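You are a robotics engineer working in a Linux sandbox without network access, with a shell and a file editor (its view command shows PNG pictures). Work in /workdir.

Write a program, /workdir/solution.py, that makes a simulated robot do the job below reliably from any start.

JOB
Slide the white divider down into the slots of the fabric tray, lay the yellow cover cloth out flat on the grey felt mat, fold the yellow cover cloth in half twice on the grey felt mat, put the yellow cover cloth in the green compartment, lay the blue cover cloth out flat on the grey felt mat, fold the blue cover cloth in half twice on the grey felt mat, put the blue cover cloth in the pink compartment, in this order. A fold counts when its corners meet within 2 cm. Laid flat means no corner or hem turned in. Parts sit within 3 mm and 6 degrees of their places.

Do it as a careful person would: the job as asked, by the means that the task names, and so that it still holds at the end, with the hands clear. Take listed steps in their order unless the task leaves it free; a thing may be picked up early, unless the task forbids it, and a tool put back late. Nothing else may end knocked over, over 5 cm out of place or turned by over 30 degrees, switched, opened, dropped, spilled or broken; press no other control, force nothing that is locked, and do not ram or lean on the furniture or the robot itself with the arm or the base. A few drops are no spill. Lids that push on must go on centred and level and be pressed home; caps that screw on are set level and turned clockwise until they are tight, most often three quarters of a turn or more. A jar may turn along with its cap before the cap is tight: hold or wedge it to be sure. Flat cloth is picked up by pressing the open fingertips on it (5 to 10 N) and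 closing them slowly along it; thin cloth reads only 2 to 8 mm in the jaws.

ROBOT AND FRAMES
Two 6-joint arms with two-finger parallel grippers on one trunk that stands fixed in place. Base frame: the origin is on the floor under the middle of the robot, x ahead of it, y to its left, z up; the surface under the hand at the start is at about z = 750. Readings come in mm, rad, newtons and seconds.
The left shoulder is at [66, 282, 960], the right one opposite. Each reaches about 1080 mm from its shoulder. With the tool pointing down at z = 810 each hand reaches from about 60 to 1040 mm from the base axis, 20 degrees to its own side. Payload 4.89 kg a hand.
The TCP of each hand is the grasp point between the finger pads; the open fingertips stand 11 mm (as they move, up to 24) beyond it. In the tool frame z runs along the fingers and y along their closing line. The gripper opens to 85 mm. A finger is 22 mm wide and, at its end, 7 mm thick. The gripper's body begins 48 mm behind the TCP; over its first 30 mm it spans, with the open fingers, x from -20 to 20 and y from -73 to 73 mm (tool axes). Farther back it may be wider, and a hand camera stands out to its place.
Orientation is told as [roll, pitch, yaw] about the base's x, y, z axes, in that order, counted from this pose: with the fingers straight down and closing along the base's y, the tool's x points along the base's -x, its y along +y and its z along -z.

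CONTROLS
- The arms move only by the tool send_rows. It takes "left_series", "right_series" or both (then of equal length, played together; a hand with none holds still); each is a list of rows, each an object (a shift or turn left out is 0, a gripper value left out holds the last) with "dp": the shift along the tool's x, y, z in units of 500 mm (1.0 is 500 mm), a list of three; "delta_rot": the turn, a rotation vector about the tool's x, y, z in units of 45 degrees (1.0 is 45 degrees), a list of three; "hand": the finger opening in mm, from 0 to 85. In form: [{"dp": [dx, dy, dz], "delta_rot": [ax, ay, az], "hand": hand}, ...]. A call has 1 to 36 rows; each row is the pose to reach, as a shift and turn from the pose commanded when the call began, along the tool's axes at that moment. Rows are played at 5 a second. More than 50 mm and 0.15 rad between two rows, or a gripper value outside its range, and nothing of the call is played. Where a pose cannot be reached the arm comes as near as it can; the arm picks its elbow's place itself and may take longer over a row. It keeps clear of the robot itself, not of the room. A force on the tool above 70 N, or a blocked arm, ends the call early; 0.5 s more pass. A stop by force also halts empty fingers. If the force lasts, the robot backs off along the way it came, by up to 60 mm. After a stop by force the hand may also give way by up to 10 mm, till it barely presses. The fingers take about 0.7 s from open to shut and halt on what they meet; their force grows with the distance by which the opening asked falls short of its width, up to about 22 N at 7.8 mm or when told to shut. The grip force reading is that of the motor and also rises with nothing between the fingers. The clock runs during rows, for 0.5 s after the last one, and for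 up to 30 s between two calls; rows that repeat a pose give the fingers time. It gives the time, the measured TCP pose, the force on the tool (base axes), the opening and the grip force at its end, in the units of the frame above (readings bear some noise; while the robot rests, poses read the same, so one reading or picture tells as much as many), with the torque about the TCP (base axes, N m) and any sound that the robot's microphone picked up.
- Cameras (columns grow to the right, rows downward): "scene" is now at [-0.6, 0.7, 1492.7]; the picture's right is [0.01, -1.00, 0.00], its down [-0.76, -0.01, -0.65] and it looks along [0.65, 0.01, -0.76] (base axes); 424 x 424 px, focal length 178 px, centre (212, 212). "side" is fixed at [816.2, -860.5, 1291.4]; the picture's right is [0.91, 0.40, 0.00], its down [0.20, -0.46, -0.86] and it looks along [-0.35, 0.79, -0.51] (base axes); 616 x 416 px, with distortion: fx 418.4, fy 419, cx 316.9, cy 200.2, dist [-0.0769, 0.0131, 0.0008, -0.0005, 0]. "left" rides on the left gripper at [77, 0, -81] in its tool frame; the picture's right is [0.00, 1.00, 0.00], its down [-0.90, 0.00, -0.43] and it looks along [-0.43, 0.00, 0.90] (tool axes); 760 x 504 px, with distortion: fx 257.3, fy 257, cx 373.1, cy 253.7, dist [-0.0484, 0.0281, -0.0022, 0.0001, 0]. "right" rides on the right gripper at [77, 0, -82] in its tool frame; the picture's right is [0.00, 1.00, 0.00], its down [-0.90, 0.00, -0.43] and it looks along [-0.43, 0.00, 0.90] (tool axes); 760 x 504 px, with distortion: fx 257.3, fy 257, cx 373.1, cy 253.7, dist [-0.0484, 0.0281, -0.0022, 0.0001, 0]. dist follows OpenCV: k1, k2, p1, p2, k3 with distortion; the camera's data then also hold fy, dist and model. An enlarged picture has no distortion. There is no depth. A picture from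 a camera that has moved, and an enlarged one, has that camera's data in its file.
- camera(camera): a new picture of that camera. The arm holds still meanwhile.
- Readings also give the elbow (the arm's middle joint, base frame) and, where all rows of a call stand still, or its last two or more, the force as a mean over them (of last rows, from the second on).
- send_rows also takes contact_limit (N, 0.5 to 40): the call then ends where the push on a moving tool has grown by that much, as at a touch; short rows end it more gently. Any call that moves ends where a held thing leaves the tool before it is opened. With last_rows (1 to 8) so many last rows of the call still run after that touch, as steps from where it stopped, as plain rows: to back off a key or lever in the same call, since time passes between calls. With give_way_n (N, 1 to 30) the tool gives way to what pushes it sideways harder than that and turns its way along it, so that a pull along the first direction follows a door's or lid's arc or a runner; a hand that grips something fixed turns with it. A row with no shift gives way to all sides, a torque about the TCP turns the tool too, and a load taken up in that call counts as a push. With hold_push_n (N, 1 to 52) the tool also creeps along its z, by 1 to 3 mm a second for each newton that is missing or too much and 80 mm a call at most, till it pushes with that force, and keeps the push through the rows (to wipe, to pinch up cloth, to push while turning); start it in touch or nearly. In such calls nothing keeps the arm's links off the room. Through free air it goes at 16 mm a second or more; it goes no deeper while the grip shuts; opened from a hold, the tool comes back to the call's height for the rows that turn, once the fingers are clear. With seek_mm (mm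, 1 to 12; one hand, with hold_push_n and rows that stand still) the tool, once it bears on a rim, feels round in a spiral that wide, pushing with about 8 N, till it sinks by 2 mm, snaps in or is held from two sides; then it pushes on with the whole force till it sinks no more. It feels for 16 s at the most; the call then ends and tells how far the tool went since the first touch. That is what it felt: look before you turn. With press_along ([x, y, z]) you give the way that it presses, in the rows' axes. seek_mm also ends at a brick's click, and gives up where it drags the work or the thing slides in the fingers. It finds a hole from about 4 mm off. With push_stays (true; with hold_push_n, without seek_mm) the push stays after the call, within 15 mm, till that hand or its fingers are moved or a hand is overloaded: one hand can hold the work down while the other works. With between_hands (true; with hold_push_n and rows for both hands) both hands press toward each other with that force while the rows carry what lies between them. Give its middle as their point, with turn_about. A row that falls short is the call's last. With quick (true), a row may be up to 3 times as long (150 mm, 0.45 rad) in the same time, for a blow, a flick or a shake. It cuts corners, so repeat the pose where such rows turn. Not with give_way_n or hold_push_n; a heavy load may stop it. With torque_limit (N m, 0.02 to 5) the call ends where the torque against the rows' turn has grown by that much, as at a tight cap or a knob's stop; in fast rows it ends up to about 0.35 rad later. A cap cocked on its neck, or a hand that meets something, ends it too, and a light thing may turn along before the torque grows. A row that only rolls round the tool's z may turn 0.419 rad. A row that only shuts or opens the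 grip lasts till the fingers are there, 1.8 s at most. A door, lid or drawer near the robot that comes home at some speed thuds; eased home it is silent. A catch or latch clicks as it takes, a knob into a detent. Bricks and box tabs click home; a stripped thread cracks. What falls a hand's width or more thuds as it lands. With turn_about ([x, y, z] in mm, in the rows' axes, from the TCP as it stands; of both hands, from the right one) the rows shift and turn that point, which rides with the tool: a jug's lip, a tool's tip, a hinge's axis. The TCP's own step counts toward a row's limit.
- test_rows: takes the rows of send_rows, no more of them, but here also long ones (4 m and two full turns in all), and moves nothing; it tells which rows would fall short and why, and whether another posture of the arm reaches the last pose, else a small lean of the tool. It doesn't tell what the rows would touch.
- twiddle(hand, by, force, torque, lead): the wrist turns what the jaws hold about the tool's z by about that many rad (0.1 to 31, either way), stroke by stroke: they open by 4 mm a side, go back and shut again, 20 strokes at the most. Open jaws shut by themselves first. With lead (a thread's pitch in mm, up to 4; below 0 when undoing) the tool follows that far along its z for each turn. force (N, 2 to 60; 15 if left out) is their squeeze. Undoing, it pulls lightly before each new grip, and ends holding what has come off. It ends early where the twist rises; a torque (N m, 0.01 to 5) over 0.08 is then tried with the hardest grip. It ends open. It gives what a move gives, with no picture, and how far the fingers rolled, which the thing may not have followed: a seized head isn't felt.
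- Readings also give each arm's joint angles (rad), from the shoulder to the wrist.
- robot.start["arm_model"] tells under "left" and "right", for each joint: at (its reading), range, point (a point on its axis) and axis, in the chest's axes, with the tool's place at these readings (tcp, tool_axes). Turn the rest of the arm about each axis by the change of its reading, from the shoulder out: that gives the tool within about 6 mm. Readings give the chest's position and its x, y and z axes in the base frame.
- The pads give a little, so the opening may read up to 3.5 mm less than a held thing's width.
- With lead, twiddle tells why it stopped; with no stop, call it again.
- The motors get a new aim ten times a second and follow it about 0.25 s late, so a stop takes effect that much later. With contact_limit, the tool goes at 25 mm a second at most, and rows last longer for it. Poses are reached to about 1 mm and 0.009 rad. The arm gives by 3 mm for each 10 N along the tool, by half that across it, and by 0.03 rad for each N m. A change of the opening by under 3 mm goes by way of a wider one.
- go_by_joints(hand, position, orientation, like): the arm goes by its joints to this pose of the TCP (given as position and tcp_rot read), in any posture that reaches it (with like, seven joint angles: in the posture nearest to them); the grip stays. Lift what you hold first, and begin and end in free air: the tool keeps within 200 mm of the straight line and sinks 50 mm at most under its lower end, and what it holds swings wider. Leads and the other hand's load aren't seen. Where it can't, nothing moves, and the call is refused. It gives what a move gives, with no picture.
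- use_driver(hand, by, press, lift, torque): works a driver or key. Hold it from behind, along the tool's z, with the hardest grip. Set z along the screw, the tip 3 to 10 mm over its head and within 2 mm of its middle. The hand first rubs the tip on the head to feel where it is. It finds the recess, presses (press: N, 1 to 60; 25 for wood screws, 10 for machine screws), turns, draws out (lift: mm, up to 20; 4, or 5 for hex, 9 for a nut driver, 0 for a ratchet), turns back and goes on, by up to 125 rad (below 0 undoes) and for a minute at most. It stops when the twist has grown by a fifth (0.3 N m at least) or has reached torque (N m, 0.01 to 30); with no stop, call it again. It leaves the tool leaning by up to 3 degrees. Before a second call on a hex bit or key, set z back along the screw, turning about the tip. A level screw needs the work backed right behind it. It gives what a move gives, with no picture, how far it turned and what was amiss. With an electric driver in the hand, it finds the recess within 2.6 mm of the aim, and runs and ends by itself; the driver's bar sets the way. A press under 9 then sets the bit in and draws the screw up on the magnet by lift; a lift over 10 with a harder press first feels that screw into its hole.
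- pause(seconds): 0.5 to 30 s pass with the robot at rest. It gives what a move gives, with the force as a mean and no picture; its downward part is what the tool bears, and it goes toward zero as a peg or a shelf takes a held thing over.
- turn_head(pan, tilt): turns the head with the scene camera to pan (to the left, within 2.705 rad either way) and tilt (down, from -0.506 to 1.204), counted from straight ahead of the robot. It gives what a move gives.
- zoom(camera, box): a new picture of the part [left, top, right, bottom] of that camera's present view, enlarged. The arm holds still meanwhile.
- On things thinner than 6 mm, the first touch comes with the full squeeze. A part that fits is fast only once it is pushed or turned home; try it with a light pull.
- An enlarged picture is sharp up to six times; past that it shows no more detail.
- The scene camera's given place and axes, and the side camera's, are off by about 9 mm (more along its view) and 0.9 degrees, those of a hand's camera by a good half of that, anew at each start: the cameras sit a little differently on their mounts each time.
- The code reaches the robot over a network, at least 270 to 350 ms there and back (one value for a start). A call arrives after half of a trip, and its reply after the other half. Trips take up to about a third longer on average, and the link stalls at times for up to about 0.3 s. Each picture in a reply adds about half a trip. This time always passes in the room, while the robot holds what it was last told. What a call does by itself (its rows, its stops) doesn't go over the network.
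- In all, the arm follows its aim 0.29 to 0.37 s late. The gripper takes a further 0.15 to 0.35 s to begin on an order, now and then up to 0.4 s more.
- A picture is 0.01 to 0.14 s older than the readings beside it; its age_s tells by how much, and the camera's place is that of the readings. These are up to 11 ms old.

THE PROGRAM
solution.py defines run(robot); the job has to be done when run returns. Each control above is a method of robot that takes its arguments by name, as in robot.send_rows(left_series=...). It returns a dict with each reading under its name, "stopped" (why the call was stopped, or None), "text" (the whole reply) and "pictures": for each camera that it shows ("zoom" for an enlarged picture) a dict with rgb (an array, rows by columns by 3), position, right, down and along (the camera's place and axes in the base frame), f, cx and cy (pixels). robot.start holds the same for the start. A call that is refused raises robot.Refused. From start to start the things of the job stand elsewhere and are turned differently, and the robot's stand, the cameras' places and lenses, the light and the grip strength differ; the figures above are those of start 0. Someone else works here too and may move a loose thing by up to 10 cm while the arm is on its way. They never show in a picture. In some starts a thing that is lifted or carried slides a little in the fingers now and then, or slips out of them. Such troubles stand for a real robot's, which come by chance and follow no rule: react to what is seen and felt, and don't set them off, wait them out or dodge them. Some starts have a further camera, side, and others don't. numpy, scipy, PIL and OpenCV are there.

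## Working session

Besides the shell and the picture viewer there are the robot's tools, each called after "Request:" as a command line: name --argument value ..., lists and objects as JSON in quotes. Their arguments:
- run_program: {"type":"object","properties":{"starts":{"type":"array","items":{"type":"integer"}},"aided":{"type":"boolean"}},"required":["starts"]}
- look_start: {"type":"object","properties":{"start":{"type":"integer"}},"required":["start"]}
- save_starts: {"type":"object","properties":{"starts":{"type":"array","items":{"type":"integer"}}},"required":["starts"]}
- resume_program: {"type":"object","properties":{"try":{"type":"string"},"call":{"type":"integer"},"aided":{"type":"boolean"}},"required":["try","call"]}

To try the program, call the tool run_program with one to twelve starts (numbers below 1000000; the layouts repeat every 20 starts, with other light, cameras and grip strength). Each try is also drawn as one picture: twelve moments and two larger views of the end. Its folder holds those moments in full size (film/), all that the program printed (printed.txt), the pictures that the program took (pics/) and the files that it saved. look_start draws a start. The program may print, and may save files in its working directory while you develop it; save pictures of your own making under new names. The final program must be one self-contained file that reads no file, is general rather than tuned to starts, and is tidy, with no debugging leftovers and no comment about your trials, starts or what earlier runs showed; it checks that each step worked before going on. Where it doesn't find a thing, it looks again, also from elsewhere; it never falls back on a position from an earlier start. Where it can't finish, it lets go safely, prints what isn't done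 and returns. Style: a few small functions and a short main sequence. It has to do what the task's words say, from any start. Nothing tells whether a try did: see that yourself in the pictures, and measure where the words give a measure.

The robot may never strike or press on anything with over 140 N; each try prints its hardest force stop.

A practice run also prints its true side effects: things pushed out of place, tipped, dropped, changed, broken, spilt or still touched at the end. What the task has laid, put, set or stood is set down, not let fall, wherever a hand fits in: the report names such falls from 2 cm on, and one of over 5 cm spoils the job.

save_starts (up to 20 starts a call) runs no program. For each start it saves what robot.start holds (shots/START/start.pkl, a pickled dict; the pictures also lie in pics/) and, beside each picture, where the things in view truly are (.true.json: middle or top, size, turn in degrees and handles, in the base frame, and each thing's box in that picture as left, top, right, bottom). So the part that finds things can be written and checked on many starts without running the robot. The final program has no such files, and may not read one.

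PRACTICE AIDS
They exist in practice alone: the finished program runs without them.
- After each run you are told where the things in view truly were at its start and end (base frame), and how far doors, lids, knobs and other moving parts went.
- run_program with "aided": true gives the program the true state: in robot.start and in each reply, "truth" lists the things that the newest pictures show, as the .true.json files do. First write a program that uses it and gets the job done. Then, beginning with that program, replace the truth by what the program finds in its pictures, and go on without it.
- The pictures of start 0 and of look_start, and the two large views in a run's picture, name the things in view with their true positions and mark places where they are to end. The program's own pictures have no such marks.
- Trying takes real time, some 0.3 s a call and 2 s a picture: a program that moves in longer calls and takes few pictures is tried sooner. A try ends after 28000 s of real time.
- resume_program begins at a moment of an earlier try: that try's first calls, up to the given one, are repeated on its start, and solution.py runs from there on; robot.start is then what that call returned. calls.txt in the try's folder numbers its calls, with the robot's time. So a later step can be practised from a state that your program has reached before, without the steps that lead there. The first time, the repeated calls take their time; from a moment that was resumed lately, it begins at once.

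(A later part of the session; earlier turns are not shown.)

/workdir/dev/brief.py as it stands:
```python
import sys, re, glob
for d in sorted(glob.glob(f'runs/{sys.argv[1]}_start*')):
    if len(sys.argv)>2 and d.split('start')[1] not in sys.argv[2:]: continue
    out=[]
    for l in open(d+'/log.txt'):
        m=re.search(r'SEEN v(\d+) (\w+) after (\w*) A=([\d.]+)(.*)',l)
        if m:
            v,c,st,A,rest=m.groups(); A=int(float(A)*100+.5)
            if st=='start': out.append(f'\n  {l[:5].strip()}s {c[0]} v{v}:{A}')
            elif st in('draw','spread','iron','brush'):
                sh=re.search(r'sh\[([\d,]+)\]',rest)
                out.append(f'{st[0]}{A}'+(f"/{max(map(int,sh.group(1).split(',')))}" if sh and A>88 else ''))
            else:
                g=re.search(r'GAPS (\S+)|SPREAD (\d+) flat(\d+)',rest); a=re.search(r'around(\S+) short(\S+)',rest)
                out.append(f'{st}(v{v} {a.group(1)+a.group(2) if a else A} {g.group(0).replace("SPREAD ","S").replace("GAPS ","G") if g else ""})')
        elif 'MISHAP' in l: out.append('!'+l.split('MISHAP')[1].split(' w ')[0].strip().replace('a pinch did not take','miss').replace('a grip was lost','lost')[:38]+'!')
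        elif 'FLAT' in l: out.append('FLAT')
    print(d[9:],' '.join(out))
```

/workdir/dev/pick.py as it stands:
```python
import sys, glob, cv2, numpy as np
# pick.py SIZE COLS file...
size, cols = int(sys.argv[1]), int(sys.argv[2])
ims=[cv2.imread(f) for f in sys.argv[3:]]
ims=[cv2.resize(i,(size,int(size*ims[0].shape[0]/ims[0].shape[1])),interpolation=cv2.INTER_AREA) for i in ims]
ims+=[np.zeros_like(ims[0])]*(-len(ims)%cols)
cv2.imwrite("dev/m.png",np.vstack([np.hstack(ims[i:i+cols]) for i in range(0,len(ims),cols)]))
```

Request:
run_program --starts '[33,47,49,50,48,36,42,45,51,52,38,39]' --aided true

```text
start 33: the program ran to its end; ended at 539 s after 191 calls; force stops 0; side effects: none; picture: runs/126_start33/film.png
truly, at the start (base frame, mm): white divider middle [580.0, -469.0, 779.0], turned 2.0 degrees; yellow cover cloth middle [556.0, 307.0, 767.0], its own corners [[517.0, 301.0, 752.0], [540.0, 397.0, 751.0], [505.0, 247.0, 774.0], [600.0, 181.0, 751.0]], 27% lying open; grey felt mat top [625.0, -15.0, 754.0], turned -90.0 degrees; green compartment top [723.0, -315.0, 757.0], turned -90.0 degrees; blue cover cloth middle [750.0, 308.0, 766.0], its own corners [[645.0, 335.0, 751.0], [712.0, 268.0, 751.0], [785.0, 182.0, 751.0], [804.0, 389.0, 751.0]], 35% lying open; pink compartment top [544.0, -315.0, 757.0], turned -90.0 degrees; fabric tray middle [633.0, -315.0, 770.0], turned -90.0 degrees; slotted stand middle [580.0, -469.0, 760.0], turned -88.0 degrees; light switch rocker middle [1036.0, 200.0, 1143.0], turned to 7.0 degrees (shut -7.0, open 7.0)
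truly, at the end (base frame, mm): white divider middle [580.0, -469.0, 779.0], turned 2.0 degrees; yellow cover cloth middle [556.0, 307.0, 767.0], its own corners [[517.0, 301.0, 752.0], [540.0, 397.0, 751.0], [505.0, 246.0, 773.0], [600.0, 181.0, 751.0]], 27% lying open; grey felt mat top [625.0, -15.0, 754.0], turned -90.0 degrees; green compartment top [723.0, -315.0, 757.0], turned -90.0 degrees; blue cover cloth middle [628.0, 4.0, 757.0], its own corners [[499.0, 49.0, 757.0], [491.0, -120.0, 755.0], [760.0, -127.0, 756.0], [760.0, 84.0, 765.0]], 79% lying open; pink compartment top [544.0, -315.0, 757.0], turned -90.0 degrees; fabric tray middle [633.0, -315.0, 770.0], turned -90.0 degrees; slotted stand middle [580.0, -469.0, 760.0], turned -88.0 degrees
truly, parts that move: light switch rocker turns from -7 (shut) to 7 (open) degrees: 7 at the start, 7 to 7 on the way, 7 at the end
Stopped: dev time limit. Not done: blue cloth in the pink compartment; yellow cloth in the green compartment.

start 47: the program ran to its end; ended at 563 s after 184 calls; force stops 0; side effects: none; picture: runs/126_start47/film.png
truly, at the start (base frame, mm): white divider middle [620.0, -488.0, 779.0], turned 6.0 degrees; yellow cover cloth middle [556.0, 307.0, 767.0], its own corners [[517.0, 301.0, 752.0], [540.0, 397.0, 751.0], [505.0, 247.0, 774.0], [600.0, 181.0, 751.0]], 27% lying open; grey felt mat top [625.0, -15.0, 754.0], turned -90.0 degrees; green compartment top [723.0, -315.0, 757.0], turned -90.0 degrees; blue cover cloth middle [750.0, 308.0, 766.0], its own corners [[645.0, 335.0, 751.0], [712.0, 268.0, 751.0], [785.0, 182.0, 751.0], [804.0, 389.0, 751.0]], 35% lying open; pink compartment top [544.0, -315.0, 757.0], turned -90.0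 degrees; fabric tray middle [633.0, -315.0, 770.0], turned -90.0 degrees; slotted stand middle [620.0, -488.0, 760.0], turned -84.0 degrees; light switch rocker middle [1036.0, 200.0, 1143.0], turned to 7.0 degrees (shut -7.0, open 7.0)
truly, at the end (base frame, mm): white divider middle [620.0, -488.0, 779.0], turned 6.0 degrees; yellow cover cloth middle [556.0, 307.0, 767.0], its own corners [[517.0, 301.0, 752.0], [540.0, 397.0, 751.0], [505.0, 247.0, 771.0], [602.0, 182.0, 751.0]], 27% lying open; grey felt mat top [625.0, -15.0, 754.0], turned -90.0 degrees; green compartment top [723.0, -315.0, 757.0], turned -90.0 degrees; blue cover cloth middle [618.0, 11.0, 763.0], its own corners [[544.0, 186.0, 761.0], [577.0, 14.0, 760.0], [744.0, -146.0, 767.0], [603.0, 42.0, 758.0]], 40% lying open; pink compartment top [544.0, -315.0, 757.0], turned -90.0 degrees; fabric tray middle [633.0, -315.0, 770.0], turned -90.0 degrees; slotted stand middle [620.0, -488.0, 760.0], turned -84.0 degrees
truly, parts that move: light switch rocker turns from -7 (shut) to 7 (open) degrees: 7 at the start, 7 to 7 on the way, 7 at the end; door lever turns from 0 (shut) to 40 (open) degrees: -0 at the start, -0 to -0 on the way, -0 at the end
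Stopped: dev time limit. Not done: blue cloth in the pink compartment; yellow cloth in the green compartment.

start 49: the program ran to its end; ended at 529 s after 193 calls; force stops 0; side effects: none; picture: runs/126_start49/film.png
truly, at the start (base frame, mm): white divider middle [547.0, -490.0, 779.0], turned 24.0 degrees; yellow cover cloth middle [556.0, 307.0, 767.0], its own corners [[517.0, 301.0, 752.0], [540.0, 397.0, 751.0], [505.0, 247.0, 774.0], [600.0, 181.0, 751.0]], 27% lying open; grey felt mat top [625.0, -15.0, 754.0], turned -90.0 degrees; green compartment top [723.0, -315.0, 757.0], turned -90.0 degrees; blue cover cloth middle [750.0, 308.0, 766.0], its own corners [[645.0, 335.0, 751.0], [712.0, 268.0, 751.0], [785.0, 182.0, 751.0], [804.0, 389.0, 751.0]], 35% lying open; pink compartment top [544.0, -315.0, 757.0], turned -90.0 degrees; fabric tray middle [633.0, -315.0, 770.0], turned -90.0 degrees; slotted stand middle [547.0, -490.0, 760.0], turned -66.0 degrees
truly, at the end (base frame, mm): white divider middle [547.0, -490.0, 779.0], turned 24.0 degrees; yellow cover cloth middle [556.0, 307.0, 767.0], its own corners [[517.0, 301.0, 752.0], [540.0, 397.0, 751.0], [505.0, 246.0, 773.0], [602.0, 182.0, 751.0]], 27% lying open; grey felt mat top [625.0, -15.0, 754.0], turned -90.0 degrees; green compartment top [723.0, -315.0, 757.0], turned -90.0 degrees; blue cover cloth middle [694.0, -44.0, 755.0], its own corners [[557.0, -184.0, 756.0], [556.0, 91.0, 755.0], [830.0, 97.0, 760.0], [826.0, -177.0, 773.0]], 100% lying open; pink compartment top [544.0, -315.0, 757.0], turned -90.0 degrees; fabric tray middle [633.0, -315.0, 770.0], turned -90.0 degrees; slotted stand middle [547.0, -490.0, 760.0], turned -66.0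 degrees
truly, parts that move: light switch rocker turns from -7 (shut) to 7 (open) degrees: 7 at the start, 7 to 7 on the way, 7 at the end; door lever turns from 0 (shut) to 40 (open) degrees: -0 at the start, -0 to -0 on the way, -0 at the end
Stopped: dev time limit. Not done: blue cloth in the pink compartment; yellow cloth in the green compartment.

start 50: the program ran to its end; ended at 530 s after 196 calls; force stops 0; side effects: none; picture: runs/126_start50/film.png
truly, at the start (base frame, mm): white divider middle [629.0, -497.0, 779.0], turned 21.0 degrees; yellow cover cloth middle [556.0, 307.0, 767.0], its own corners [[517.0, 301.0, 752.0], [540.0, 397.0, 751.0], [505.0, 247.0, 774.0], [600.0, 181.0, 751.0]], 27% lying open; grey felt mat top [625.0, -15.0, 754.0], turned -90.0 degrees; green compartment top [723.0, -315.0, 757.0], turned -90.0 degrees; blue cover cloth middle [750.0, 308.0, 766.0], its own corners [[645.0, 335.0, 751.0], [712.0, 268.0, 751.0], [785.0, 182.0, 751.0], [804.0, 389.0, 751.0]], 35% lying open; pink compartment top [544.0, -315.0, 757.0], turned -90.0 degrees; fabric tray middle [633.0, -315.0, 770.0], turned -90.0 degrees; slotted stand middle [629.0, -497.0, 760.0], turned -69.0 degrees; light switch rocker middle [1036.0, 200.0, 1143.0], turned to 7.0 degrees (shut -7.0, open 7.0)
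truly, at the end (base frame, mm): white divider middle [629.0, -497.0, 779.0], turned 21.0 degrees; yellow cover cloth middle [713.0, -29.0, 756.0], its own corners [[569.0, -157.0, 762.0], [595.0, 114.0, 755.0], [841.0, 101.0, 761.0], [837.0, -167.0, 751.0]], 92% lying open; grey felt mat top [625.0, -15.0, 754.0], turned -90.0 degrees; green compartment top [723.0, -315.0, 757.0], turned -90.0 degrees; blue cover cloth middle [750.0, 308.0, 766.0], its own corners [[645.0, 335.0, 751.0], [712.0, 268.0, 751.0], [785.0, 182.0, 751.0], [804.0, 389.0, 751.0]], 35% lying open; pink compartment top [544.0, -315.0, 757.0], turned -90.0 degrees; fabric tray middle [633.0, -315.0, 770.0], turned -90.0 degrees; slotted stand middle [629.0, -497.0, 760.0], turned -69.0 degrees
truly, parts that move: light switch rocker turns from -7 (shut) to 7 (open) degrees: 7 at the start, 7 to 7 on the way, 7 at the end
Stopped: dev time limit. Not done: yellow cloth in the green compartment; blue cloth in the pink compartment.

start 48: the program ran to its end; ended at 487 s after 178 calls; force stops 0; side effects: none; picture: runs/126_start48/film.png
truly, at the start (base frame, mm): white divider middle [727.0, -492.0, 779.0], turned -39.0 degrees; yellow cover cloth middle [556.0, 307.0, 767.0], its own corners [[517.0, 301.0, 752.0], [540.0, 397.0, 751.0], [505.0, 247.0, 774.0], [600.0, 181.0, 751.0]], 27% lying open; grey felt mat top [625.0, -15.0, 754.0], turned -90.0 degrees; green compartment top [723.0, -315.0, 757.0], turned -90.0 degrees; blue cover cloth middle [750.0, 308.0, 766.0], its own corners [[645.0, 335.0, 751.0], [712.0, 268.0, 751.0], [785.0, 182.0, 751.0], [804.0, 389.0, 751.0]], 35% lying open; pink compartment top [544.0, -315.0, 757.0], turned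 -90.0 degrees; fabric tray middle [633.0, -315.0, 770.0], turned -90.0 degrees; light switch rocker middle [1036.0, 200.0, 1143.0], turned to 7.0 degrees (shut -7.0, open 7.0)
truly, at the end (base frame, mm): white divider middle [727.0, -492.0, 779.0], turned -39.0 degrees; yellow cover cloth middle [722.0, -310.0, 765.0], its own corners [[787.0, -257.0, 758.0], [783.0, -245.0, 764.0], [789.0, -250.0, 759.0], [786.0, -251.0, 758.0]], 24% lying open; grey felt mat top [625.0, -15.0, 754.0], turned -90.0 degrees; green compartment top [723.0, -315.0, 757.0], turned -90.0 degrees; blue cover cloth middle [750.0, 308.0, 766.0], its own corners [[645.0, 335.0, 751.0], [712.0, 268.0, 751.0], [785.0, 182.0, 751.0], [804.0, 389.0, 751.0]], 35% lying open; pink compartment top [544.0, -315.0, 757.0], turned -90.0 degrees; fabric tray middle [633.0, -315.0, 770.0], turned -90.0 degrees; slotted stand middle [727.0, -492.0, 760.0], turned -129.0 degrees
truly, parts that move: light switch rocker turns from -7 (shut) to 7 (open) degrees: 7 at the start, 7 to 7 on the way, 7 at the end
Stopped: dev: one cloth is enough. Not done: yellow cloth in the green compartment; blue cloth in the pink compartment.

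start 36: the program ran to its end; ended at 546 s after 193 calls; force stops 0; side effects: none; picture: runs/126_start36/film.png
truly, at the start (base frame, mm): white divider middle [559.0, -482.0, 779.0], turned 4.0 degrees; yellow cover cloth middle [556.0, 307.0, 767.0], its own corners [[517.0, 301.0, 752.0], [540.0, 397.0, 751.0], [505.0, 247.0, 774.0], [600.0, 181.0, 751.0]], 27% lying open; grey felt mat top [625.0, -15.0, 754.0], turned -90.0 degrees; green compartment top [723.0, -315.0, 757.0], turned -90.0 degrees; blue cover cloth middle [750.0, 308.0, 766.0], its own corners [[645.0, 335.0, 751.0], [712.0, 268.0, 751.0], [785.0, 182.0, 751.0], [804.0, 389.0, 751.0]], 35% lying open; pink compartment top [544.0, -315.0, 757.0], turned -90.0 degrees; fabric tray middle [633.0, -315.0, 770.0], turned -90.0 degrees; light switch rocker middle [1036.0, 200.0, 1143.0], turned to 7.0 degrees (shut -7.0, open 7.0); slotted stand middle [559.0, -482.0, 760.0], turned -86.0 degrees
truly, at the end (base frame, mm): white divider middle [559.0, -482.0, 779.0], turned 4.0 degrees; yellow cover cloth middle [760.0, -4.0, 757.0], its own corners [[604.0, 101.0, 760.0], [806.0, 135.0, 769.0], [849.0, -112.0, 758.0], [668.0, -157.0, 760.0]], 82% lying open; grey felt mat top [625.0, -15.0, 754.0], turned -90.0 degrees; green compartment top [723.0, -315.0, 757.0], turned -90.0 degrees; blue cover cloth middle [750.0, 308.0, 766.0], its own corners [[645.0, 335.0, 751.0], [712.0, 268.0, 751.0], [785.0, 182.0, 751.0], [804.0, 389.0, 751.0]], 35% lying open; pink compartment top [544.0, -315.0, 757.0], turned -90.0 degrees; fabric tray middle [633.0, -315.0, 770.0], turned -90.0 degrees; slotted stand middle [559.0, -482.0, 760.0], turned -86.0 degrees
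truly, parts that move: light switch rocker turns from -7 (shut) to 7 (open) degrees: 7 at the start, 7 to 7 on the way, 7 at the end
Stopped: dev time limit. Not done: yellow cloth in the green compartment; blue cloth in the pink compartment.

start 42: the program ran to its end; ended at 535 s after 192 calls; force stops 0; side effects: none; picture: runs/126_start42/film.png
truly, at the start (base frame, mm): white divider middle [615.0, -475.0, 779.0], turned -13.0 degrees; yellow cover cloth middle [556.0, 307.0, 767.0], its own corners [[517.0, 301.0, 752.0], [540.0, 397.0, 751.0], [505.0, 247.0, 774.0], [600.0, 181.0, 751.0]], 27% lying open; grey felt mat top [625.0, -15.0, 754.0], turned -90.0 degrees; green compartment top [723.0, -315.0, 757.0], turned -90.0 degrees; blue cover cloth middle [750.0, 308.0, 766.0], its own corners [[645.0, 335.0, 751.0], [712.0, 268.0, 751.0], [785.0, 182.0, 751.0], [804.0, 389.0, 751.0]], 35% lying open; pink compartment top [544.0, -315.0, 757.0], turned -90.0 degrees; fabric tray middle [633.0, -315.0, 770.0], turned -90.0 degrees; slotted stand middle [615.0, -475.0, 760.0], turned -103.0 degrees
truly, at the end (base frame, mm): white divider middle [615.0, -475.0, 779.0], turned -13.0 degrees; yellow cover cloth middle [597.0, -22.0, 759.0], its own corners [[665.0, 45.0, 766.0], [661.0, 44.0, 756.0], [658.0, 41.0, 755.0], [663.0, 41.0, 769.0]], 26% lying open; grey felt mat top [625.0, -15.0, 754.0], turned -90.0 degrees; green compartment top [723.0, -315.0, 757.0], turned -90.0 degrees; blue cover cloth middle [750.0, 308.0, 766.0], its own corners [[645.0, 335.0, 751.0], [712.0, 268.0, 751.0], [785.0, 182.0, 751.0], [804.0, 389.0, 751.0]], 35% lying open; pink compartment top [544.0, -315.0, 757.0], turned -90.0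 degrees; fabric tray middle [633.0, -315.0, 770.0], turned -90.0 degrees; slotted stand middle [615.0, -475.0, 760.0], turned -103.0 degrees
truly, parts that move: light switch rocker turns from -7 (shut) to 7 (open) degrees: 7 at the start, 7 to 7 on the way, 7 at the end
Stopped: dev time limit. Not done: yellow cloth in the green compartment; blue cloth in the pink compartment.

start 45: the program ran to its end; ended at 461 s after 164 calls; force stops 0; side effects: none; picture: runs/126_start45/film.png
truly, at the start (base frame, mm): white divider middle [593.0, -465.0, 779.0], turned -12.0 degrees; yellow cover cloth middle [556.0, 307.0, 767.0], its own corners [[517.0, 301.0, 752.0], [540.0, 397.0, 751.0], [505.0, 247.0, 774.0], [600.0, 181.0, 751.0]], 27% lying open; grey felt mat top [625.0, -15.0, 754.0], turned -90.0 degrees; green compartment top [723.0, -315.0, 757.0], turned -90.0 degrees; blue cover cloth middle [750.0, 308.0, 766.0], its own corners [[645.0, 335.0, 751.0], [712.0, 268.0, 751.0], [785.0, 182.0, 751.0], [804.0, 389.0, 751.0]], 35% lying open; pink compartment top [544.0, -315.0, 757.0], turned -90.0 degrees; fabric tray middle [633.0, -315.0, 770.0], turned -90.0 degrees; slotted stand middle [593.0, -465.0, 760.0], turned -102.0 degrees; light switch rocker middle [1036.0, 200.0, 1143.0], turned to 7.0 degrees (shut -7.0, open 7.0)
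truly, at the end (base frame, mm): white divider middle [593.0, -465.0, 779.0], turned -12.0 degrees; yellow cover cloth middle [556.0, 307.0, 767.0], its own corners [[517.0, 301.0, 752.0], [540.0, 397.0, 751.0], [505.0, 246.0, 773.0], [600.0, 181.0, 751.0]], 27% lying open; grey felt mat top [625.0, -15.0, 754.0], turned -90.0 degrees; green compartment top [722.0, -315.0, 757.0], turned -90.0 degrees; blue cover cloth middle [541.0, -310.0, 761.0], its own corners [[616.0, -259.0, 758.0], [618.0, -256.0, 760.0], [615.0, -255.0, 761.0], [600.0, -249.0, 760.0]], 26% lying open; pink compartment top [543.0, -315.0, 757.0], turned -90.0 degrees; fabric tray middle [633.0, -315.0, 770.0], turned -90.0 degrees; slotted stand middle [593.0, -465.0, 760.0], turned -102.0 degrees
truly, parts that move: light switch rocker turns from -7 (shut) to 7 (open) degrees: 7 at the start, 7 to 7 on the way, 7 at the end; door lever turns from 0 (shut) to 40 (open) degrees: -0 at the start, -0 to -0 on the way, -0 at the end
Stopped: dev: one cloth is enough. Not done: blue cloth in the pink compartment; yellow cloth in the green compartment.

start 51: the program ran to its end; ended at 555 s after 192 calls; force stops 0; side effects: none; picture: runs/126_start51/film.png
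truly, at the start (base frame, mm): white divider middle [610.0, -517.0, 779.0], turned 8.0 degrees; yellow cover cloth middle [556.0, 307.0, 767.0], its own corners [[517.0, 301.0, 752.0], [540.0, 397.0, 751.0], [505.0, 247.0, 774.0], [600.0, 181.0, 751.0]], 27% lying open; grey felt mat top [625.0, -15.0, 754.0], turned -90.0 degrees; green compartment top [723.0, -315.0, 757.0], turned -90.0 degrees; blue cover cloth middle [750.0, 308.0, 766.0], its own corners [[645.0, 335.0, 751.0], [712.0, 268.0, 751.0], [785.0, 182.0, 751.0], [804.0, 389.0, 751.0]], 35% lying open; pink compartment top [544.0, -315.0, 757.0], turned -90.0 degrees; fabric tray middle [633.0, -315.0, 770.0], turned -90.0 degrees; slotted stand middle [610.0, -517.0, 760.0], turned -82.0 degrees; light switch rocker middle [1036.0, 200.0, 1143.0], turned to 7.0 degrees (shut -7.0, open 7.0)
truly, at the end (base frame, mm): white divider middle [610.0, -517.0, 779.0], turned 8.0 degrees; yellow cover cloth middle [556.0, 307.0, 767.0], its own corners [[517.0, 301.0, 752.0], [540.0, 397.0, 751.0], [505.0, 246.0, 773.0], [600.0, 181.0, 751.0]], 27% lying open; grey felt mat top [625.0, -15.0, 754.0], turned -90.0 degrees; green compartment top [723.0, -315.0, 757.0], turned -90.0 degrees; blue cover cloth middle [703.0, 11.0, 761.0], its own corners [[612.0, 80.0, 758.0], [560.0, -79.0, 768.0], [750.0, -129.0, 755.0], [773.0, 99.0, 756.0]], 55% lying open; pink compartment top [544.0, -315.0, 757.0], turned -90.0 degrees; fabric tray middle [633.0, -315.0, 770.0], turned -90.0 degrees; slotted stand middle [610.0, -517.0, 760.0], turned -82.0 degrees
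truly, parts that move: light switch rocker turns from -7 (shut) to 7 (open) degrees: 7 at the start, 7 to 7 on the way, 7 at the end; door lever turns from 0 (shut) to 40 (open) degrees: -0 at the start, -0 to -0 on the way, -0 at the end
Stopped: dev time limit. Not done: blue cloth in the pink compartment; yellow cloth in the green compartment.

start 52: the program ran to its end; ended at 482 s after 180 calls; force stops 0; side effects: none; picture: runs/126_start52/film.png
truly, at the start (base frame, mm): white divider middle [695.0, -488.0, 779.0], turned 18.0 degrees; yellow cover cloth middle [556.0, 307.0, 767.0], its own corners [[517.0, 301.0, 752.0], [540.0, 397.0, 751.0], [505.0, 247.0, 774.0], [600.0, 181.0, 751.0]], 27% lying open; grey felt mat top [625.0, -15.0, 754.0], turned -90.0 degrees; green compartment top [723.0, -315.0, 757.0], turned -90.0 degrees; blue cover cloth middle [750.0, 308.0, 766.0], its own corners [[645.0, 335.0, 751.0], [712.0, 268.0, 751.0], [785.0, 182.0, 751.0], [804.0, 389.0, 751.0]], 35% lying open; pink compartment top [544.0, -315.0, 757.0], turned -90.0 degrees; fabric tray middle [633.0, -315.0, 770.0], turned -90.0 degrees; slotted stand middle [695.0, -488.0, 760.0], turned -72.0 degrees; light switch rocker middle [1036.0, 200.0, 1143.0], turned to 7.0 degrees (shut -7.0, open 7.0)
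truly, at the end (base frame, mm): white divider middle [695.0, -488.0, 779.0], turned 18.0 degrees; yellow cover cloth middle [722.0, -307.0, 763.0], its own corners [[773.0, -239.0, 766.0], [784.0, -239.0, 758.0], [777.0, -235.0, 773.0], [784.0, -238.0, 769.0]], 26% lying open; grey felt mat top [625.0, -15.0, 754.0], turned -90.0 degrees; green compartment top [723.0, -315.0, 757.0], turned -90.0 degrees; blue cover cloth middle [750.0, 308.0, 766.0], its own corners [[645.0, 335.0, 751.0], [712.0, 268.0, 751.0], [785.0, 182.0, 751.0], [804.0, 389.0, 751.0]], 35% lying open; pink compartment top [544.0, -315.0, 757.0], turned -90.0 degrees; fabric tray middle [633.0, -315.0, 770.0], turned -90.0 degrees; slotted stand middle [695.0, -488.0, 760.0], turned -72.0 degrees
truly, parts that move: light switch rocker turns from -7 (shut) to 7 (open) degrees: 7 at the start, 7 to 7 on the way, 7 at the end
Stopped: dev: one cloth is enough. Not done: yellow cloth in the green compartment; blue cloth in the pink compartment.

start 38: the program ran to its end; ended at 557 s after 201 calls; force stops 0; side effects: none; picture: runs/126_start38/film.png
truly, at the start (base frame, mm): white divider middle [578.0, -483.0, 779.0], turned -9.0 degrees; yellow cover cloth middle [556.0, 307.0, 767.0], its own corners [[517.0, 301.0, 752.0], [539.0, 397.0, 751.0], [505.0, 247.0, 774.0], [600.0, 182.0, 751.0]], 27% lying open; grey felt mat top [625.0, -15.0, 754.0], turned -90.0 degrees; green compartment top [723.0, -315.0, 757.0], turned -90.0 degrees; blue cover cloth middle [750.0, 308.0, 766.0], its own corners [[645.0, 336.0, 751.0], [712.0, 268.0, 751.0], [785.0, 183.0, 751.0], [804.0, 389.0, 751.0]], 35% lying open; pink compartment top [544.0, -315.0, 757.0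], turned -90.0 degrees; fabric tray middle [633.0, -315.0, 770.0], turned -90.0 degrees; slotted stand middle [578.0, -483.0, 760.0], turned -99.0 degrees
truly, at the end (base frame, mm): white divider middle [578.0, -483.0, 779.0], turned -9.0 degrees; yellow cover cloth middle [696.0, -322.0, 769.0], its own corners [[758.0, -253.0, 760.0], [694.0, -338.0, 758.0], [753.0, -311.0, 758.0], [761.0, -252.0, 758.0]], 23% lying open; grey felt mat top [625.0, -15.0, 754.0], turned -90.0 degrees; green compartment top [723.0, -315.0, 757.0], turned -90.0 degrees; blue cover cloth middle [750.0, 308.0, 766.0], its own corners [[645.0, 336.0, 751.0], [712.0, 268.0, 751.0], [785.0, 183.0, 751.0], [804.0, 389.0, 751.0]], 35% lying open; pink compartment top [544.0, -315.0, 757.0], turned -90.0 degrees; fabric tray middle [633.0, -315.0, 770.0], turned -90.0 degrees; slotted stand middle [578.0, -483.0, 760.0], turned -99.0 degrees
truly, parts that move: light switch rocker turns from -7 (shut) to 7 (open) degrees: 7 at the start, 7 to 7 on the way, 7 at the end
Stopped: dev: one cloth is enough. Not done: yellow cloth in the green compartment; blue cloth in the pink compartment.

start 39: the program ran to its end; ended at 560 s after 194 calls; force stops 0; side effects: none; picture: runs/126_start39/film.png
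truly, at the start (base frame, mm): white divider middle [626.0, -496.0, 779.0], turned -15.0 degrees; yellow cover cloth middle [556.0, 307.0, 767.0], its own corners [[517.0, 301.0, 752.0], [540.0, 397.0, 751.0], [505.0, 247.0, 774.0], [600.0, 181.0, 751.0]], 27% lying open; grey felt mat top [625.0, -15.0, 754.0], turned -90.0 degrees; green compartment top [723.0, -315.0, 757.0], turned -90.0 degrees; blue cover cloth middle [750.0, 308.0, 766.0], its own corners [[645.0, 335.0, 751.0], [712.0, 268.0, 751.0], [785.0, 182.0, 751.0], [804.0, 389.0, 751.0]], 35% lying open; pink compartment top [544.0, -315.0, 757.0], turned -90.0 degrees; fabric tray middle [633.0, -315.0, 770.0], turned -90.0 degrees; slotted stand middle [626.0, -496.0, 760.0], turned -105.0 degrees
truly, at the end (base frame, mm): white divider middle [626.0, -496.0, 779.0], turned -15.0 degrees; yellow cover cloth middle [556.0, 306.0, 767.0], its own corners [[517.0, 301.0, 752.0], [540.0, 397.0, 751.0], [506.0, 244.0, 773.0], [601.0, 181.0, 751.0]], 27% lying open; grey felt mat top [625.0, -15.0, 754.0], turned -90.0 degrees; green compartment top [723.0, -315.0, 757.0], turned -90.0 degrees; blue cover cloth middle [688.0, -15.0, 760.0], its own corners [[833.0, 89.0, 759.0], [811.0, -137.0, 755.0], [562.0, -141.0, 755.0], [566.0, 60.0, 755.0]], 73% lying open; pink compartment top [544.0, -315.0, 757.0], turned -90.0 degrees; fabric tray middle [633.0, -315.0, 770.0], turned -90.0 degrees; slotted stand middle [626.0, -496.0, 760.0], turned -105.0 degrees
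truly, parts that move: light switch rocker turns from -7 (shut) to 7 (open) degrees: 7 at the start, 7 to 7 on the way, 7 at the end; door lever turns from 0 (shut) to 40 (open) degrees: -0 at the start, -0 to -0 on the way, -0 at the end
Stopped: dev time limit. Not done: blue cloth in the pink compartment; yellow cloth in the green compartment.
```

```bash
cd /workdir; python3 dev/brief.py 126 | cut -c1-300; grep -h TOUCH runs/126_start*/log.txt | awk '{$1="";$2="";print}' | head -24 | tr '\n' ';'; for s in 48 42 45 52 38 36 51 39; do echo "== $s"; grep -E "CLAMP|PROBE|OVERHANG|BELOW|STOWED|after fold|after stow|MISHAP" runs/126_start$s/log.txt | cut -c1-220; done
```

```text
start33 
  52s b v1:32 d47 d57 d53 s70 s83 b92/9 s80 s88 b92/11 s81 s79
start36 
  54s y v1:26 d42 s59 s70 s88 b74 s98/2 !spread miss! s89/4 s82 !spread miss! s80 s82 b81
start38 
  54s y v1:26 d45 s68 s87 b92/3 s83 b92/6 s98/4 i100/2 FLAT fold1(v10 [283,142][2,2,0,1] G[9,12]) fold2(v11 [151,149][3,4,2,7] S25 flat25) stow(v12 [144,134][3,2,2,6] S109 flat109)
start39 
  56s b v1:33 d53 s63 s86 b84 !spread lost! s42 d42 s73 s75 s77 !spread miss! s74
start42 
  54s y v1:26 d39 s61 s70 s87 b92/3 s98/6 i98/8 b99/3 s93/4 i100/2 FLAT fold1(v12 [285,141][1,3,1,0] G[5,6]) fold2(v13 [145,143][2,2,1,2] S15 flat8)
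start45 
  58s b v1:33 d49 s64 s75 s99/4 i100/3 FLAT fold1(v7 [280,142][2,3,1,1] G[4,5]) fold2(v8 [145,144][3,3,1,4] S12 flat9) stow(v9 [142,138][1,0,1,5] S19 flat19)
start47 
  55s b v1:33 d37 d31 d36 d39 d31 d40 d42 d38 d41 d31 d38
start48 
  54s y v1:26 d38 s39 d47 s68 s94/6 i99/3 FLAT fold1(v8 [282,143][3,2,2,1] G[7,19]) fold2(v9 [146,144][2,3,2,4] S13 flat13) stow(v10 [149,130][3,2,4,4] S14 flat13)
start49 
  54s b v1:32 d47 s61 s67 s58 s82 b86 s81 s86 b96/5 s99/11 b100/5
start50 
  54s y v1:26 d39 s56 s69 s90/12 b97/3 i99/2 FLAT 
  333s y v8:96 i97/1 FLAT 
  402s y v10:87 b94/2 s85 b90/5
start51 
  55s b v1:32 d44 s29 !draw lost! d33 d33 s79 !spread lost! s45 s52 s55 s57 s55
start52 
  53s y v1:26 d53 s66 s87 i89/5 s92/6 i98/3 i100/3 FLAT fold1(v9 [282,141][2,5,3,2] G[11,13]) fold2(v10 [144,142][3,2,0,3] S14 flat9) stow(v11 [141,139][1,1,1,1] S17 flat11)
  TOUCH [np.float64(756.3), np.float64(754.9)] [3.6, 3.6];  TOUCH [np.float64(754.9), np.float64(755.3)] [4.2, 3.5];  TOUCH [np.float64(755.3), np.float64(755.0)] [3.3, 3.9];  TOUCH [np.float64(754.9), np.float64(755.2)] [2.5, 4.5];  TOUCH [np.float64(755.0), np.float64(755.1)] [4.3, 4.3];  TOUCH [np.float64(755.1), np.float64(755.0)] [2.1, 5.3];  TOUCH [np.float64(755.8), np.float64(755.0)] [4.1, 4.3];  TOUCH [np.float64(755.1), np.float64(755.0)] [1.9, 3.1];  TOUCH [np.float64(755.0), np.float64(754.9)] [6.2, 3.7];  TOUCH [np.float64(755.0), np.float64(755.1)] [3.3, 1.8];  TOUCH [np.float64(755.4), np.float64(755.0)] [2.7, 2.8];  TOUCH [np.float64(754.9), np.float64(755.0)] [3.0, 5.2];  TOUCH [np.float64(755.3), np.float64(754.9)] [3.9, 3.0];  TOUCH [np.float64(755.0), np.float64(755.2)] [6.3, 2.9];  TOUCH [np.float64(755.0), np.float64(754.8)] [3.9, 4.1];  TOUCH [np.float64(754.8), np.float64(755.2)] [4.1, 3.6];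  TOUCH [np.float64(755.2), np.float64(755.0)] [2.8, 3.8];  TOUCH [np.float64(756.7), np.float64(755.0)] [3.0, 4.7];  TOUCH [np.float64(755.2), np.float64(755.2)] [3.9, 4.8];  TOUCH [np.float64(755.0), np.float64(755.0)] [3.5, 5.8];  TOUCH [np.float64(754.9), np.float64(755.0)] [4.2, 4.8];  TOUCH [np.float64(754.9), np.float64(755.0)] [5.0, 2.1];  TOUCH [np.float64(755.0), np.float64(755.0)] [3.4, 3.6];  TOUCH [np.float64(755.0), np.float64(754.9)] [3.6, 4.3];== 48
  357 #129 SEEN v8 yellow after fold1 A=0.50 box[274,139] around[282,143] short[3,2,2,1] dent-3 | open 0.5 top 769 GAPS [7,19] [[-142,66,-3],[-138,60,-5],[131,68,15],[140,60,1]]
  357 #129 OVERHANG 15
  372 #133 CLAMP w 2.4 2.9 yaw 0.4
  372 #134 PROBE clamp [402,31,5] [[252,17,0],[-16,1,14],[242,24,14],[-20,5,19]] w 2.4 2.9 S273
  378 #136 BELOW [-8,-1]
  381 #138 PROBE landed [641,36,16] [[14,11,-11],[15,15,-8],[17,1,15],[20,4,16]] w 2.4 2.4 S29
  395 #143 SEEN v9 yellow after fold2 A=0.26 box[143,140] around[146,144] short[2,3,2,4] dent-5 | open 0.27 top 774 SPREAD 13 flat13 [[-4,2,5],[1,-6,10],[7,-2,8],[-4,5,9]]
  440 #161 PROBE corners [653,35,7] [[9,2,-2],[6,7,2],[7,9,6],[3,5,12]] w 2.7 4.1 S16
  459 #168 PROBE released [768,-259,99] [[9,5,-91],[8,9,-87],[9,11,-84],[8,10,-71]] w 28.1 27.3 S21
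  478 #175 SEEN v10 yellow after stow A=0.22 box[143,120] around[149,130] short[3,2,4,4] dent-12 | open 0.24 top 781 SPREAD 14 flat13 [[1,-6,8],[-3,6,14],[3,1,9],[0,0,8]]
  478 #175 STOWED out -4 centre [-9,3]
== 42
  484 #173 SEEN v12 yellow after fold1 A=0.50 box[278,139] around[285,141] short[1,3,1,0] dent-2 | open 0.5 top 766 GAPS [5,6] [[-138,64,-5],[-138,69,-4],[139,63,1],[140,68,5]]
  484 #173 OVERHANG 17
  498 #177 CLAMP w 2.7 3.0 yaw 0.7
  498 #178 PROBE clamp [402,24,6] [[256,17,-1],[255,22,3],[-14,11,12],[-15,16,14]] w 2.7 3.0 S271
  504 #180 BELOW [-10,-3]
  507 #182 PROBE landed [647,29,14] [[12,12,-9],[15,15,-7],[15,16,12],[15,11,13]] w 2.7 2.4 S22
  521 #187 SEEN v13 yellow after fold2 A=0.26 box[142,140] around[145,143] short[2,2,1,2] dent-3 | open 0.26 top 773 SPREAD 15 flat8 [[3,2,16],[-1,1,6],[-4,-2,5],[1,-2,19]]
== 45
  324 #114 SEEN v7 blue after fold1 A=0.50 box[275,139] around[280,142] short[2,3,1,1] dent-5 | open 0.51 top 768 GAPS [4,5] [[-138,67,-4],[-137,63,-5],[140,62,4],[140,67,6]]
  324 #114 OVERHANG 16
  340 #118 CLAMP w 2.9 2.8 yaw 0.6
  340 #119 PROBE clamp [402,26,5] [[261,12,3],[259,16,6],[-11,11,9],[-11,14,11]] w 2.9 2.8 S272
  346 #121 BELOW [-6,-9]
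  349 #123 PROBE landed [650,21,14] [[13,17,-9],[13,20,-8],[11,15,9],[12,11,11]] w 2.5 2.2 S21
  363 #128 SEEN v8 blue after fold2 A=0.26 box[143,142] around[145,144] short[3,3,1,4] dent-4 | open 0.27 top 771 SPREAD 12 flat9 [[-1,1,6],[-2,4,7],[2,-1,14],[2,-4,15]]
  411 #147 PROBE corners [653,28,7] [[5,7,8],[6,8,9],[6,9,10],[7,8,15]] w 3.8 3.9 S7
  431 #154 PROBE released [588,-259,104] [[26,1,-91],[28,3,-90],[23,5,-89],[7,11,-81]] w 28.2 28.6 S24
  451 #161 SEEN v9 blue after stow A=0.23 box[137,129] around[142,138] short[1,0,1,5] dent-12 | open 0.26 top 775 SPREAD 19 flat19 [[4,-4,8],[6,-1,10],[3,0,11],[-12,6,10]]
  451 #161 STOWED out -7 centre [-10,2]
== 52
  359 #131 SEEN v9 yellow after fold1 A=0.49 box[275,138] around[282,141] short[2,5,3,2] dent-4 | open 0.5 top 772 GAPS [11,13] [[-136,67,-2],[-135,61,-14],[138,67,10],[140,61,1]]
  359 #131 OVERHANG 17
  374 #135 CLAMP w 2.8 2.7 yaw 0.3
  374 #136 PROBE clamp [400,25,5] [[257,12,0],[254,17,9],[-13,8,12],[-14,14,14]] w 2.8 2.7 S271
  380 #138 BELOW [-9,-4]
  383 #140 PROBE landed [643,24,14] [[14,13,-9],[14,17,-7],[13,14,11],[14,9,13]] w 2.5 2.2 S22
  396 #145 SEEN v10 yellow after fold2 A=0.26 box[141,141] around[144,142] short[3,2,0,3] dent-3 | open 0.27 top 771 SPREAD 14 flat9 [[-3,4,11],[-3,0,5],[2,-4,18],[3,1,12]]
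  436 #163 PROBE corners [650,28,8] [[6,5,1],[3,5,2],[6,6,4],[7,11,26]] w 3.8 3.4 S26
  455 #170 PROBE released [766,-260,101] [[15,19,-93],[9,17,-91],[10,20,-85],[6,22,-68]] w 28.2 27.7 S27
  473 #177 SEEN v11 yellow after stow A=0.24 box[137,135] around[141,139] short[1,1,1,1] dent-14 | open 0.26 top 779 SPREAD 17 flat11 [[-6,-1,16],[4,-1,8],[-2,3,23],[4,0,19]]
  473 #177 STOWED out -5 centre [-7,5]
== 38
  423 #152 SEEN v10 yellow after fold1 A=0.50 box[275,140] around[283,142] short[2,2,0,1] dent-3 | open 0.51 top 768 GAPS [9,12] [[-141,61,-11],[-139,69,-8],[134,69,12],[135,64,1]]
  423 #152 OVERHANG 14
  438 #156 CLAMP w 2.3 2.5 yaw -0.1
  438 #157 PROBE clamp [401,31,4] [[252,12,1],[244,19,15],[-17,1,16],[-20,4,20]] w 2.3 2.5 S273
  444 #159 BELOW [-13,0]
  447 #161 PROBE landed [645,29,17] [[8,14,-12],[9,18,-10],[20,1,17],[21,4,17]] w 2.3 2.5 S34
  461 #166 SEEN v11 yellow after fold2 A=0.27 box[147,144] around[151,149] short[3,4,2,7] dent-7 | open 0.27 top 772 SPREAD 25 flat25 [[8,-8,14],[-9,4,5],[-10,8,10],[12,-4,13]]
  509 #184 PROBE corners [662,28,8] [[-13,-4,-3],[-11,-3,15],[-1,4,16],[-1,4,23]] w 2.9 3.2 S30
  529 #191 PROBE released [767,-260,99] [[-73,-78,-91],[-14,-51,-91],[-6,8,-91],[-9,7,-89]] w 28.4 28.0 S109
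  548 #198 SEEN v12 yellow after stow A=0.22 box[127,130] around[144,134] short[3,2,2,6] dent-15 | open 0.23 top 789 SPREAD 109 flat109 [[16,36,10],[-48,-50,8],[12,-22,8],[20,36,8]]
  548 #198 STOWED out 9 centre [-30,-8]
== 36
  358 #125 MISHAP spread a pinch did not take w 3.0 0.0
  441 #155 MISHAP spread a pinch did not take w 2.3 0.0
== 51
  177 #68 MISHAP draw a grip was lost w 30.5 0.1
  308 #113 MISHAP spread a grip was lost w 0.0 1.9
== 39
  273 #99 MISHAP spread a grip was lost w 2.6 0.0
  533 #183 MISHAP spread a pinch did not take w 0.1 3.6
```

```bash
cd /workdir; for s in 33 36 49 50 42 38 39; do echo "== $s"; grep -E "SEEN|PAIR|NOPLAN|MISHAP|STRETCH" runs/126_start$s/log.txt | grep -v -E "fold|stow" | tail -n +7 | sed -E 's/ #[0-9]+//; s/SEEN //; s/(yellow|blue) after //; s/\| open [0-9.]+ top [0-9]+//' | cut -c1-130; done; python3 dev/pick.py 330 6 runs/126_start33/v{06,07,08,09,10,11}.jpg runs/126_start36/v{05,06,07,08,09,10}.jpg runs/126_start49/v{06,07,08,09,10,11}.jpg runs/126_start50/v{05,06,10,11,12,13}.jpg runs/126_start42/v{05,06,07,08,09,10}.jpg
```

```text
== 33
  213 STRETCH 295 w 8.0 2.3
  228 v5 spread A=0.70 
  233 PAIR [666,187] [530,-50] turn 30 over
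  258 STRETCH 243 w 2.5 2.7
  275 v6 spread A=0.83 sh[2,2,2,9] [232,276,237,257]  err[3,6,44,47] z[1,12,3,22]
  308 v7 brush A=0.92 sh[8,2,5,9] [269,277,248,266]  err[7,5,21,17] z[1,12,-2,2]
  313 PAIR [644,175] [572,-84] turn 16 over
  336 STRETCH 237 w 2.3 2.8
  354 v8 spread A=0.80 sh[3,2,1,6] [224,278,232,259]  err[5,5,39,36] z[3,4,10,12]
  359 PAIR [564,145] [537,-132] turn 6 over
  382 STRETCH 261 w 1.9 2.6
  400 v9 spread A=0.88 sh[1,3,2,1] [233,271,248,278]  err[35,15,2,5] z[3,39,1,13]
  432 v10 brush A=0.92 sh[11,1,5,1] [255,288,256,273]  err[11,3,21,2] z[1,12,1,4]
  437 PAIR [656,162] [586,-108] turn 15 over
  460 STRETCH 254 w 2.7 1.9
  478 v11 spread A=0.81 sh[2,2,0,3] [221,278,237,259]  err[4,4,32,30] z[1,5,8,15]
  482 PAIR [774,-142] [536,-135] turn 92 keep
  509 STRETCH 230 w 3.7 1.9
  529 v12 spread A=0.79 
== 36
  176 STRETCH 279 w 1.2 7.7
  192 v4 spread A=0.70 
  197 PAIR [651,174] [552,-84] turn 21 over
  225 STRETCH 255 w 1.9 2.0
  244 v5 spread A=0.88 sh[3,5,1,7] [248,274,250,275]  err[3,5,22,27] z[1,8,5,24]
  278 v6 brush A=0.74 
  282 PAIR [610,99] [674,-166] turn -14 over
  312 STRETCH 256 w 2.3 2.7
  330 v7 spread A=0.98 sh[1,1,2,1] [271,278,278,273]  err[4,3,1,2] z[9,10,1,4]
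  335 PAIR [799,112] [524,87] turn 85 over
  358 MISHAP spread a pinch did not take w 3.0 0.0
  373 v8 spread A=0.89 sh[1,2,4,3] [245,234,277,278]  err[9,3,3,3] z[35,8,1,7]
  378 PAIR [557,-183] [829,-143] turn -99 over
  400 STRETCH 254 w 2.4 1.6
  416 v9 spread A=0.82 sh[4,1,5,1] [228,276,235,256]  err[5,2,46,37] z[7,1,8,16]
  421 PAIR [569,144] [545,-134] turn 5 over
  441 MISHAP spread a pinch did not take w 2.3 0.0
  454 v10 spread A=0.80 sh[6,3,7,3] [226,266,234,264]  err[8,2,47,38] z[1,1,7,17]
  459 PAIR [576,146] [539,-109] turn 8 over
  481 STRETCH 231 w 2.2 3.4
  500 v11 spread A=0.82 sh[10,3,3,2] [241,264,226,275]  err[46,49,3,2] z[9,11,1,7]
  534 v12 brush A=0.81 sh[12,2,4,2] [235,269,228,257]  err[48,26,10,2] z[4,15,6,6]
  539 PAIR [602,101] [670,-159] turn -15 over
== 49
  175 STRETCH 222 w 2.9 9.6
  192 v4 spread A=0.67 
  196 NOPLAN [827,-128] [558,-103] left hand would fall short: row 1 (row 1: joint 3 at its end (1 is at the shoulder); short by 1
  196 PAIR [558,-103] [827,-128] turn -85 over
  222 STRETCH 260 w 3.4 1.5
  238 v5 spread A=0.58 
  243 PAIR [688,183] [587,-60] turn 23 over
  268 STRETCH 229 w 2.2 2.4
  286 v6 spread A=0.82 sh[6,3,1,14] [232,281,239,252]  err[8,2,35,46] z[7,1,5,28]
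  320 v7 brush A=0.86 sh[6,2,1,4] [241,275,243,258]  err[9,2,23,13] z[4,1,8,18]
  324 PAIR [659,172] [600,-93] turn 13 over
  350 STRETCH 243 w 2.2 2.0
  368 v8 spread A=0.81 sh[3,6,1,6] [212,278,254,246]  err[2,4,21,50] z[1,1,9,19]
  372 PAIR [578,157] [527,-113] turn 11 over
  397 STRETCH 251 w 2.8 3.1
  415 v9 spread A=0.86 sh[3,1,1,4] [234,259,245,277]  err[36,23,1,3] z[7,32,7,1]
  449 v10 brush A=0.96 sh[2,2,3,5] [268,273,275,276]  err[1,2,4,11] z[8,1,6,14]
  453 PAIR [619,146] [588,-128] turn 7 over
  479 STRETCH 274 w 2.1 2.3
  497 v11 spread A=0.99 sh[2,3,3,11] [273,273,278,280]  err[1,1,2,20] z[6,1,1,23]
  518 v12 brush A=1.00 sh[5,1,3,3] [281,279,273,278]  err[12,3,2,2] z[19,6,1,2]
  522 PAIR [555,90] [558,-185] turn -1 over
== 50
  174 STRETCH 206 w 2.3 2.1
  191 v4 spread A=0.69 
  195 PAIR [550,82] [821,89] turn -92 keep
  222 STRETCH 252 w 2.7 1.5
  240 v5 spread A=0.90 sh[12,3,5,5] [247,241,276,280]  err[16,2,7,4] z[34,1,12,5]
  261 v6 brush A=0.97 sh[2,3,2,1] [270,273,276,277]  err[1,5,4,2] z[1,12,6,4]
  285 v7 iron A=0.99 sh[2,2,1,2] [277,276,276,278]  err[1,5,3,1] z[1,10,4,1]
  289 PAIR [526,136] [511,-142] turn 3 over
  315 STRETCH 262 w 3.2 1.6
  333 v8 start A=0.96 sh[0,3,1,3] [270,279,272,262]  err[0,1,3,2] z[4,2,2,14]
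  360 v9 iron A=0.97 sh[0,1,1,1] [271,276,272,275]  err[1,2,2,2] z[3,3,1,6]
  364 PAIR [525,148] [504,-131] turn 4 over
  384 STRETCH 262 w 1.4 2.3
  402 v10 start A=0.87 sh[2,1,2,2] [242,267,250,275]  err[17,21,1,3] z[40,7,1,6]
  436 v11 brush A=0.94 sh[2,2,2,1] [267,267,271,273]  err[4,9,1,2] z[-1,15,1,6]
  441 PAIR [546,74] [613,-193] turn -14 over
  466 STRETCH 255 w 1.6 2.0
  484 v12 spread A=0.85 sh[3,2,2,3] [242,261,230,275]  err[21,31,1,3] z[31,4,1,5]
  518 v13 brush A=0.90 sh[1,1,5,2] [240,271,270,269]  err[1,1,3,7] z[1,8,-3,7]
  523 NOPLAN [834,-167] [569,-157] left hand would fall short: row 1, 2 (row 1: joint 3 at its end (1 is at the shoulder); short b
  523 PAIR [597,115] [569,-157] turn 6 over
== 42
  176 STRETCH 264 w 1.3 4.1
  193 v4 spread A=0.70 
  197 PAIR [646,166] [538,-88] turn 23 over
  223 STRETCH 261 w 2.6 2.3
  241 v5 spread A=0.87 sh[2,4,2,8] [245,277,245,265]  err[1,4,23,30] z[1,5,6,27]
  275 v6 brush A=0.92 sh[2,3,2,2] [247,272,269,275]  err[2,2,4,3] z[1,6,16,9]
  280 PAIR [589,147] [553,-122] turn 8 over
  305 STRETCH 260 w 2.4 2.5
  323 v7 spread A=0.98 sh[2,1,2,6] [269,272,276,279]  err[2,4,1,13] z[13,1,1,22]
  348 v8 iron A=0.98 sh[1,1,8,1] [269,279,279,275]  err[2,3,14,1] z[1,1,22,6]
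  369 v9 brush A=0.99 sh[1,1,3,1] [274,277,277,277]  err[2,3,9,4] z[1,1,19,5]
  373 PAIR [559,101] [834,92] turn -88 keep
  403 STRETCH 251 w 2.9 2.4
  419 v10 spread A=0.93 sh[1,1,4,2] [264,258,266,279]  err[8,4,4,4] z[10,1,1,11]
  444 v11 iron A=1.00 sh[1,1,1,2] [279,277,278,278]  err[3,4,1,2] z[2,9,6,1]
== 38
  177 STRETCH 247 w 9.1 3.2
  195 v4 spread A=0.87 sh[4,3,2,3] [232,265,250,273]  err[8,28,2,3] z[23,18,4,1]
  230 v5 brush A=0.92 sh[0,1,3,2] [268,271,268,253]  err[3,1,2,4] z[3,4,4,1]
  234 PAIR [630,-174] [895,-139] turn -98 over
  262 STRETCH 248 w 3.0 2.8
  278 v6 spread A=0.83 sh[5,3,2,1] [219,268,239,276]  err[37,41,1,1] z[23,4,1,1]
  313 v7 brush A=0.92 sh[6,2,1,1] [271,276,251,273]  err[9,6,2,2] z[0,13,1,1]
  317 PAIR [569,110] [584,-164] turn -3 over
  341 STRETCH 252 w 1.9 2.3
  359 v8 spread A=0.98 sh[3,4,0,1] [270,273,277,276]  err[4,2,2,7] z[13,1,6,20]
  385 v9 iron A=1.00 sh[2,1,1,1] [276,279,279,276]  err[1,1,7,3] z[1,4,18,11]
== 39
  183 STRETCH 240 w 2.7 1.6
  202 v4 spread A=0.86 sh[4,0,16,6] [244,275,244,271]  err[2,2,29,30] z[1,1,29,33]
  236 v5 brush A=0.84 sh[4,0,4,6] [246,278,223,272]  err[4,2,9,26] z[1,1,35,9]
  241 PAIR [621,121] [601,-153] turn 4 over
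  268 STRETCH 257 w 2.6 1.2
  273 MISHAP spread a grip was lost w 2.6 0.0
  305 v6 spread A=0.42 
  354 v7 draw A=0.42 
  358 PAIR [514,0] [749,-132] turn -61 over
  388 STRETCH 258 w 2.9 2.1
  404 v8 spread A=0.73 
  409 PAIR [790,-133] [547,-107] turn 96 keep
  438 STRETCH 235 w 4.8 2.1
  458 v9 spread A=0.75 
  463 PAIR [523,90] [554,-154] turn -7 over
  489 STRETCH 225 w 3.2 2.5
  508 v10 spread A=0.77 
  512 PAIR [812,-137] [549,-130] turn 91 keep
  533 MISHAP spread a pinch did not take w 0.1 3.6
  548 v11 spread A=0.74 
  553 PAIR [570,79] [836,101] turn -95 keep
```

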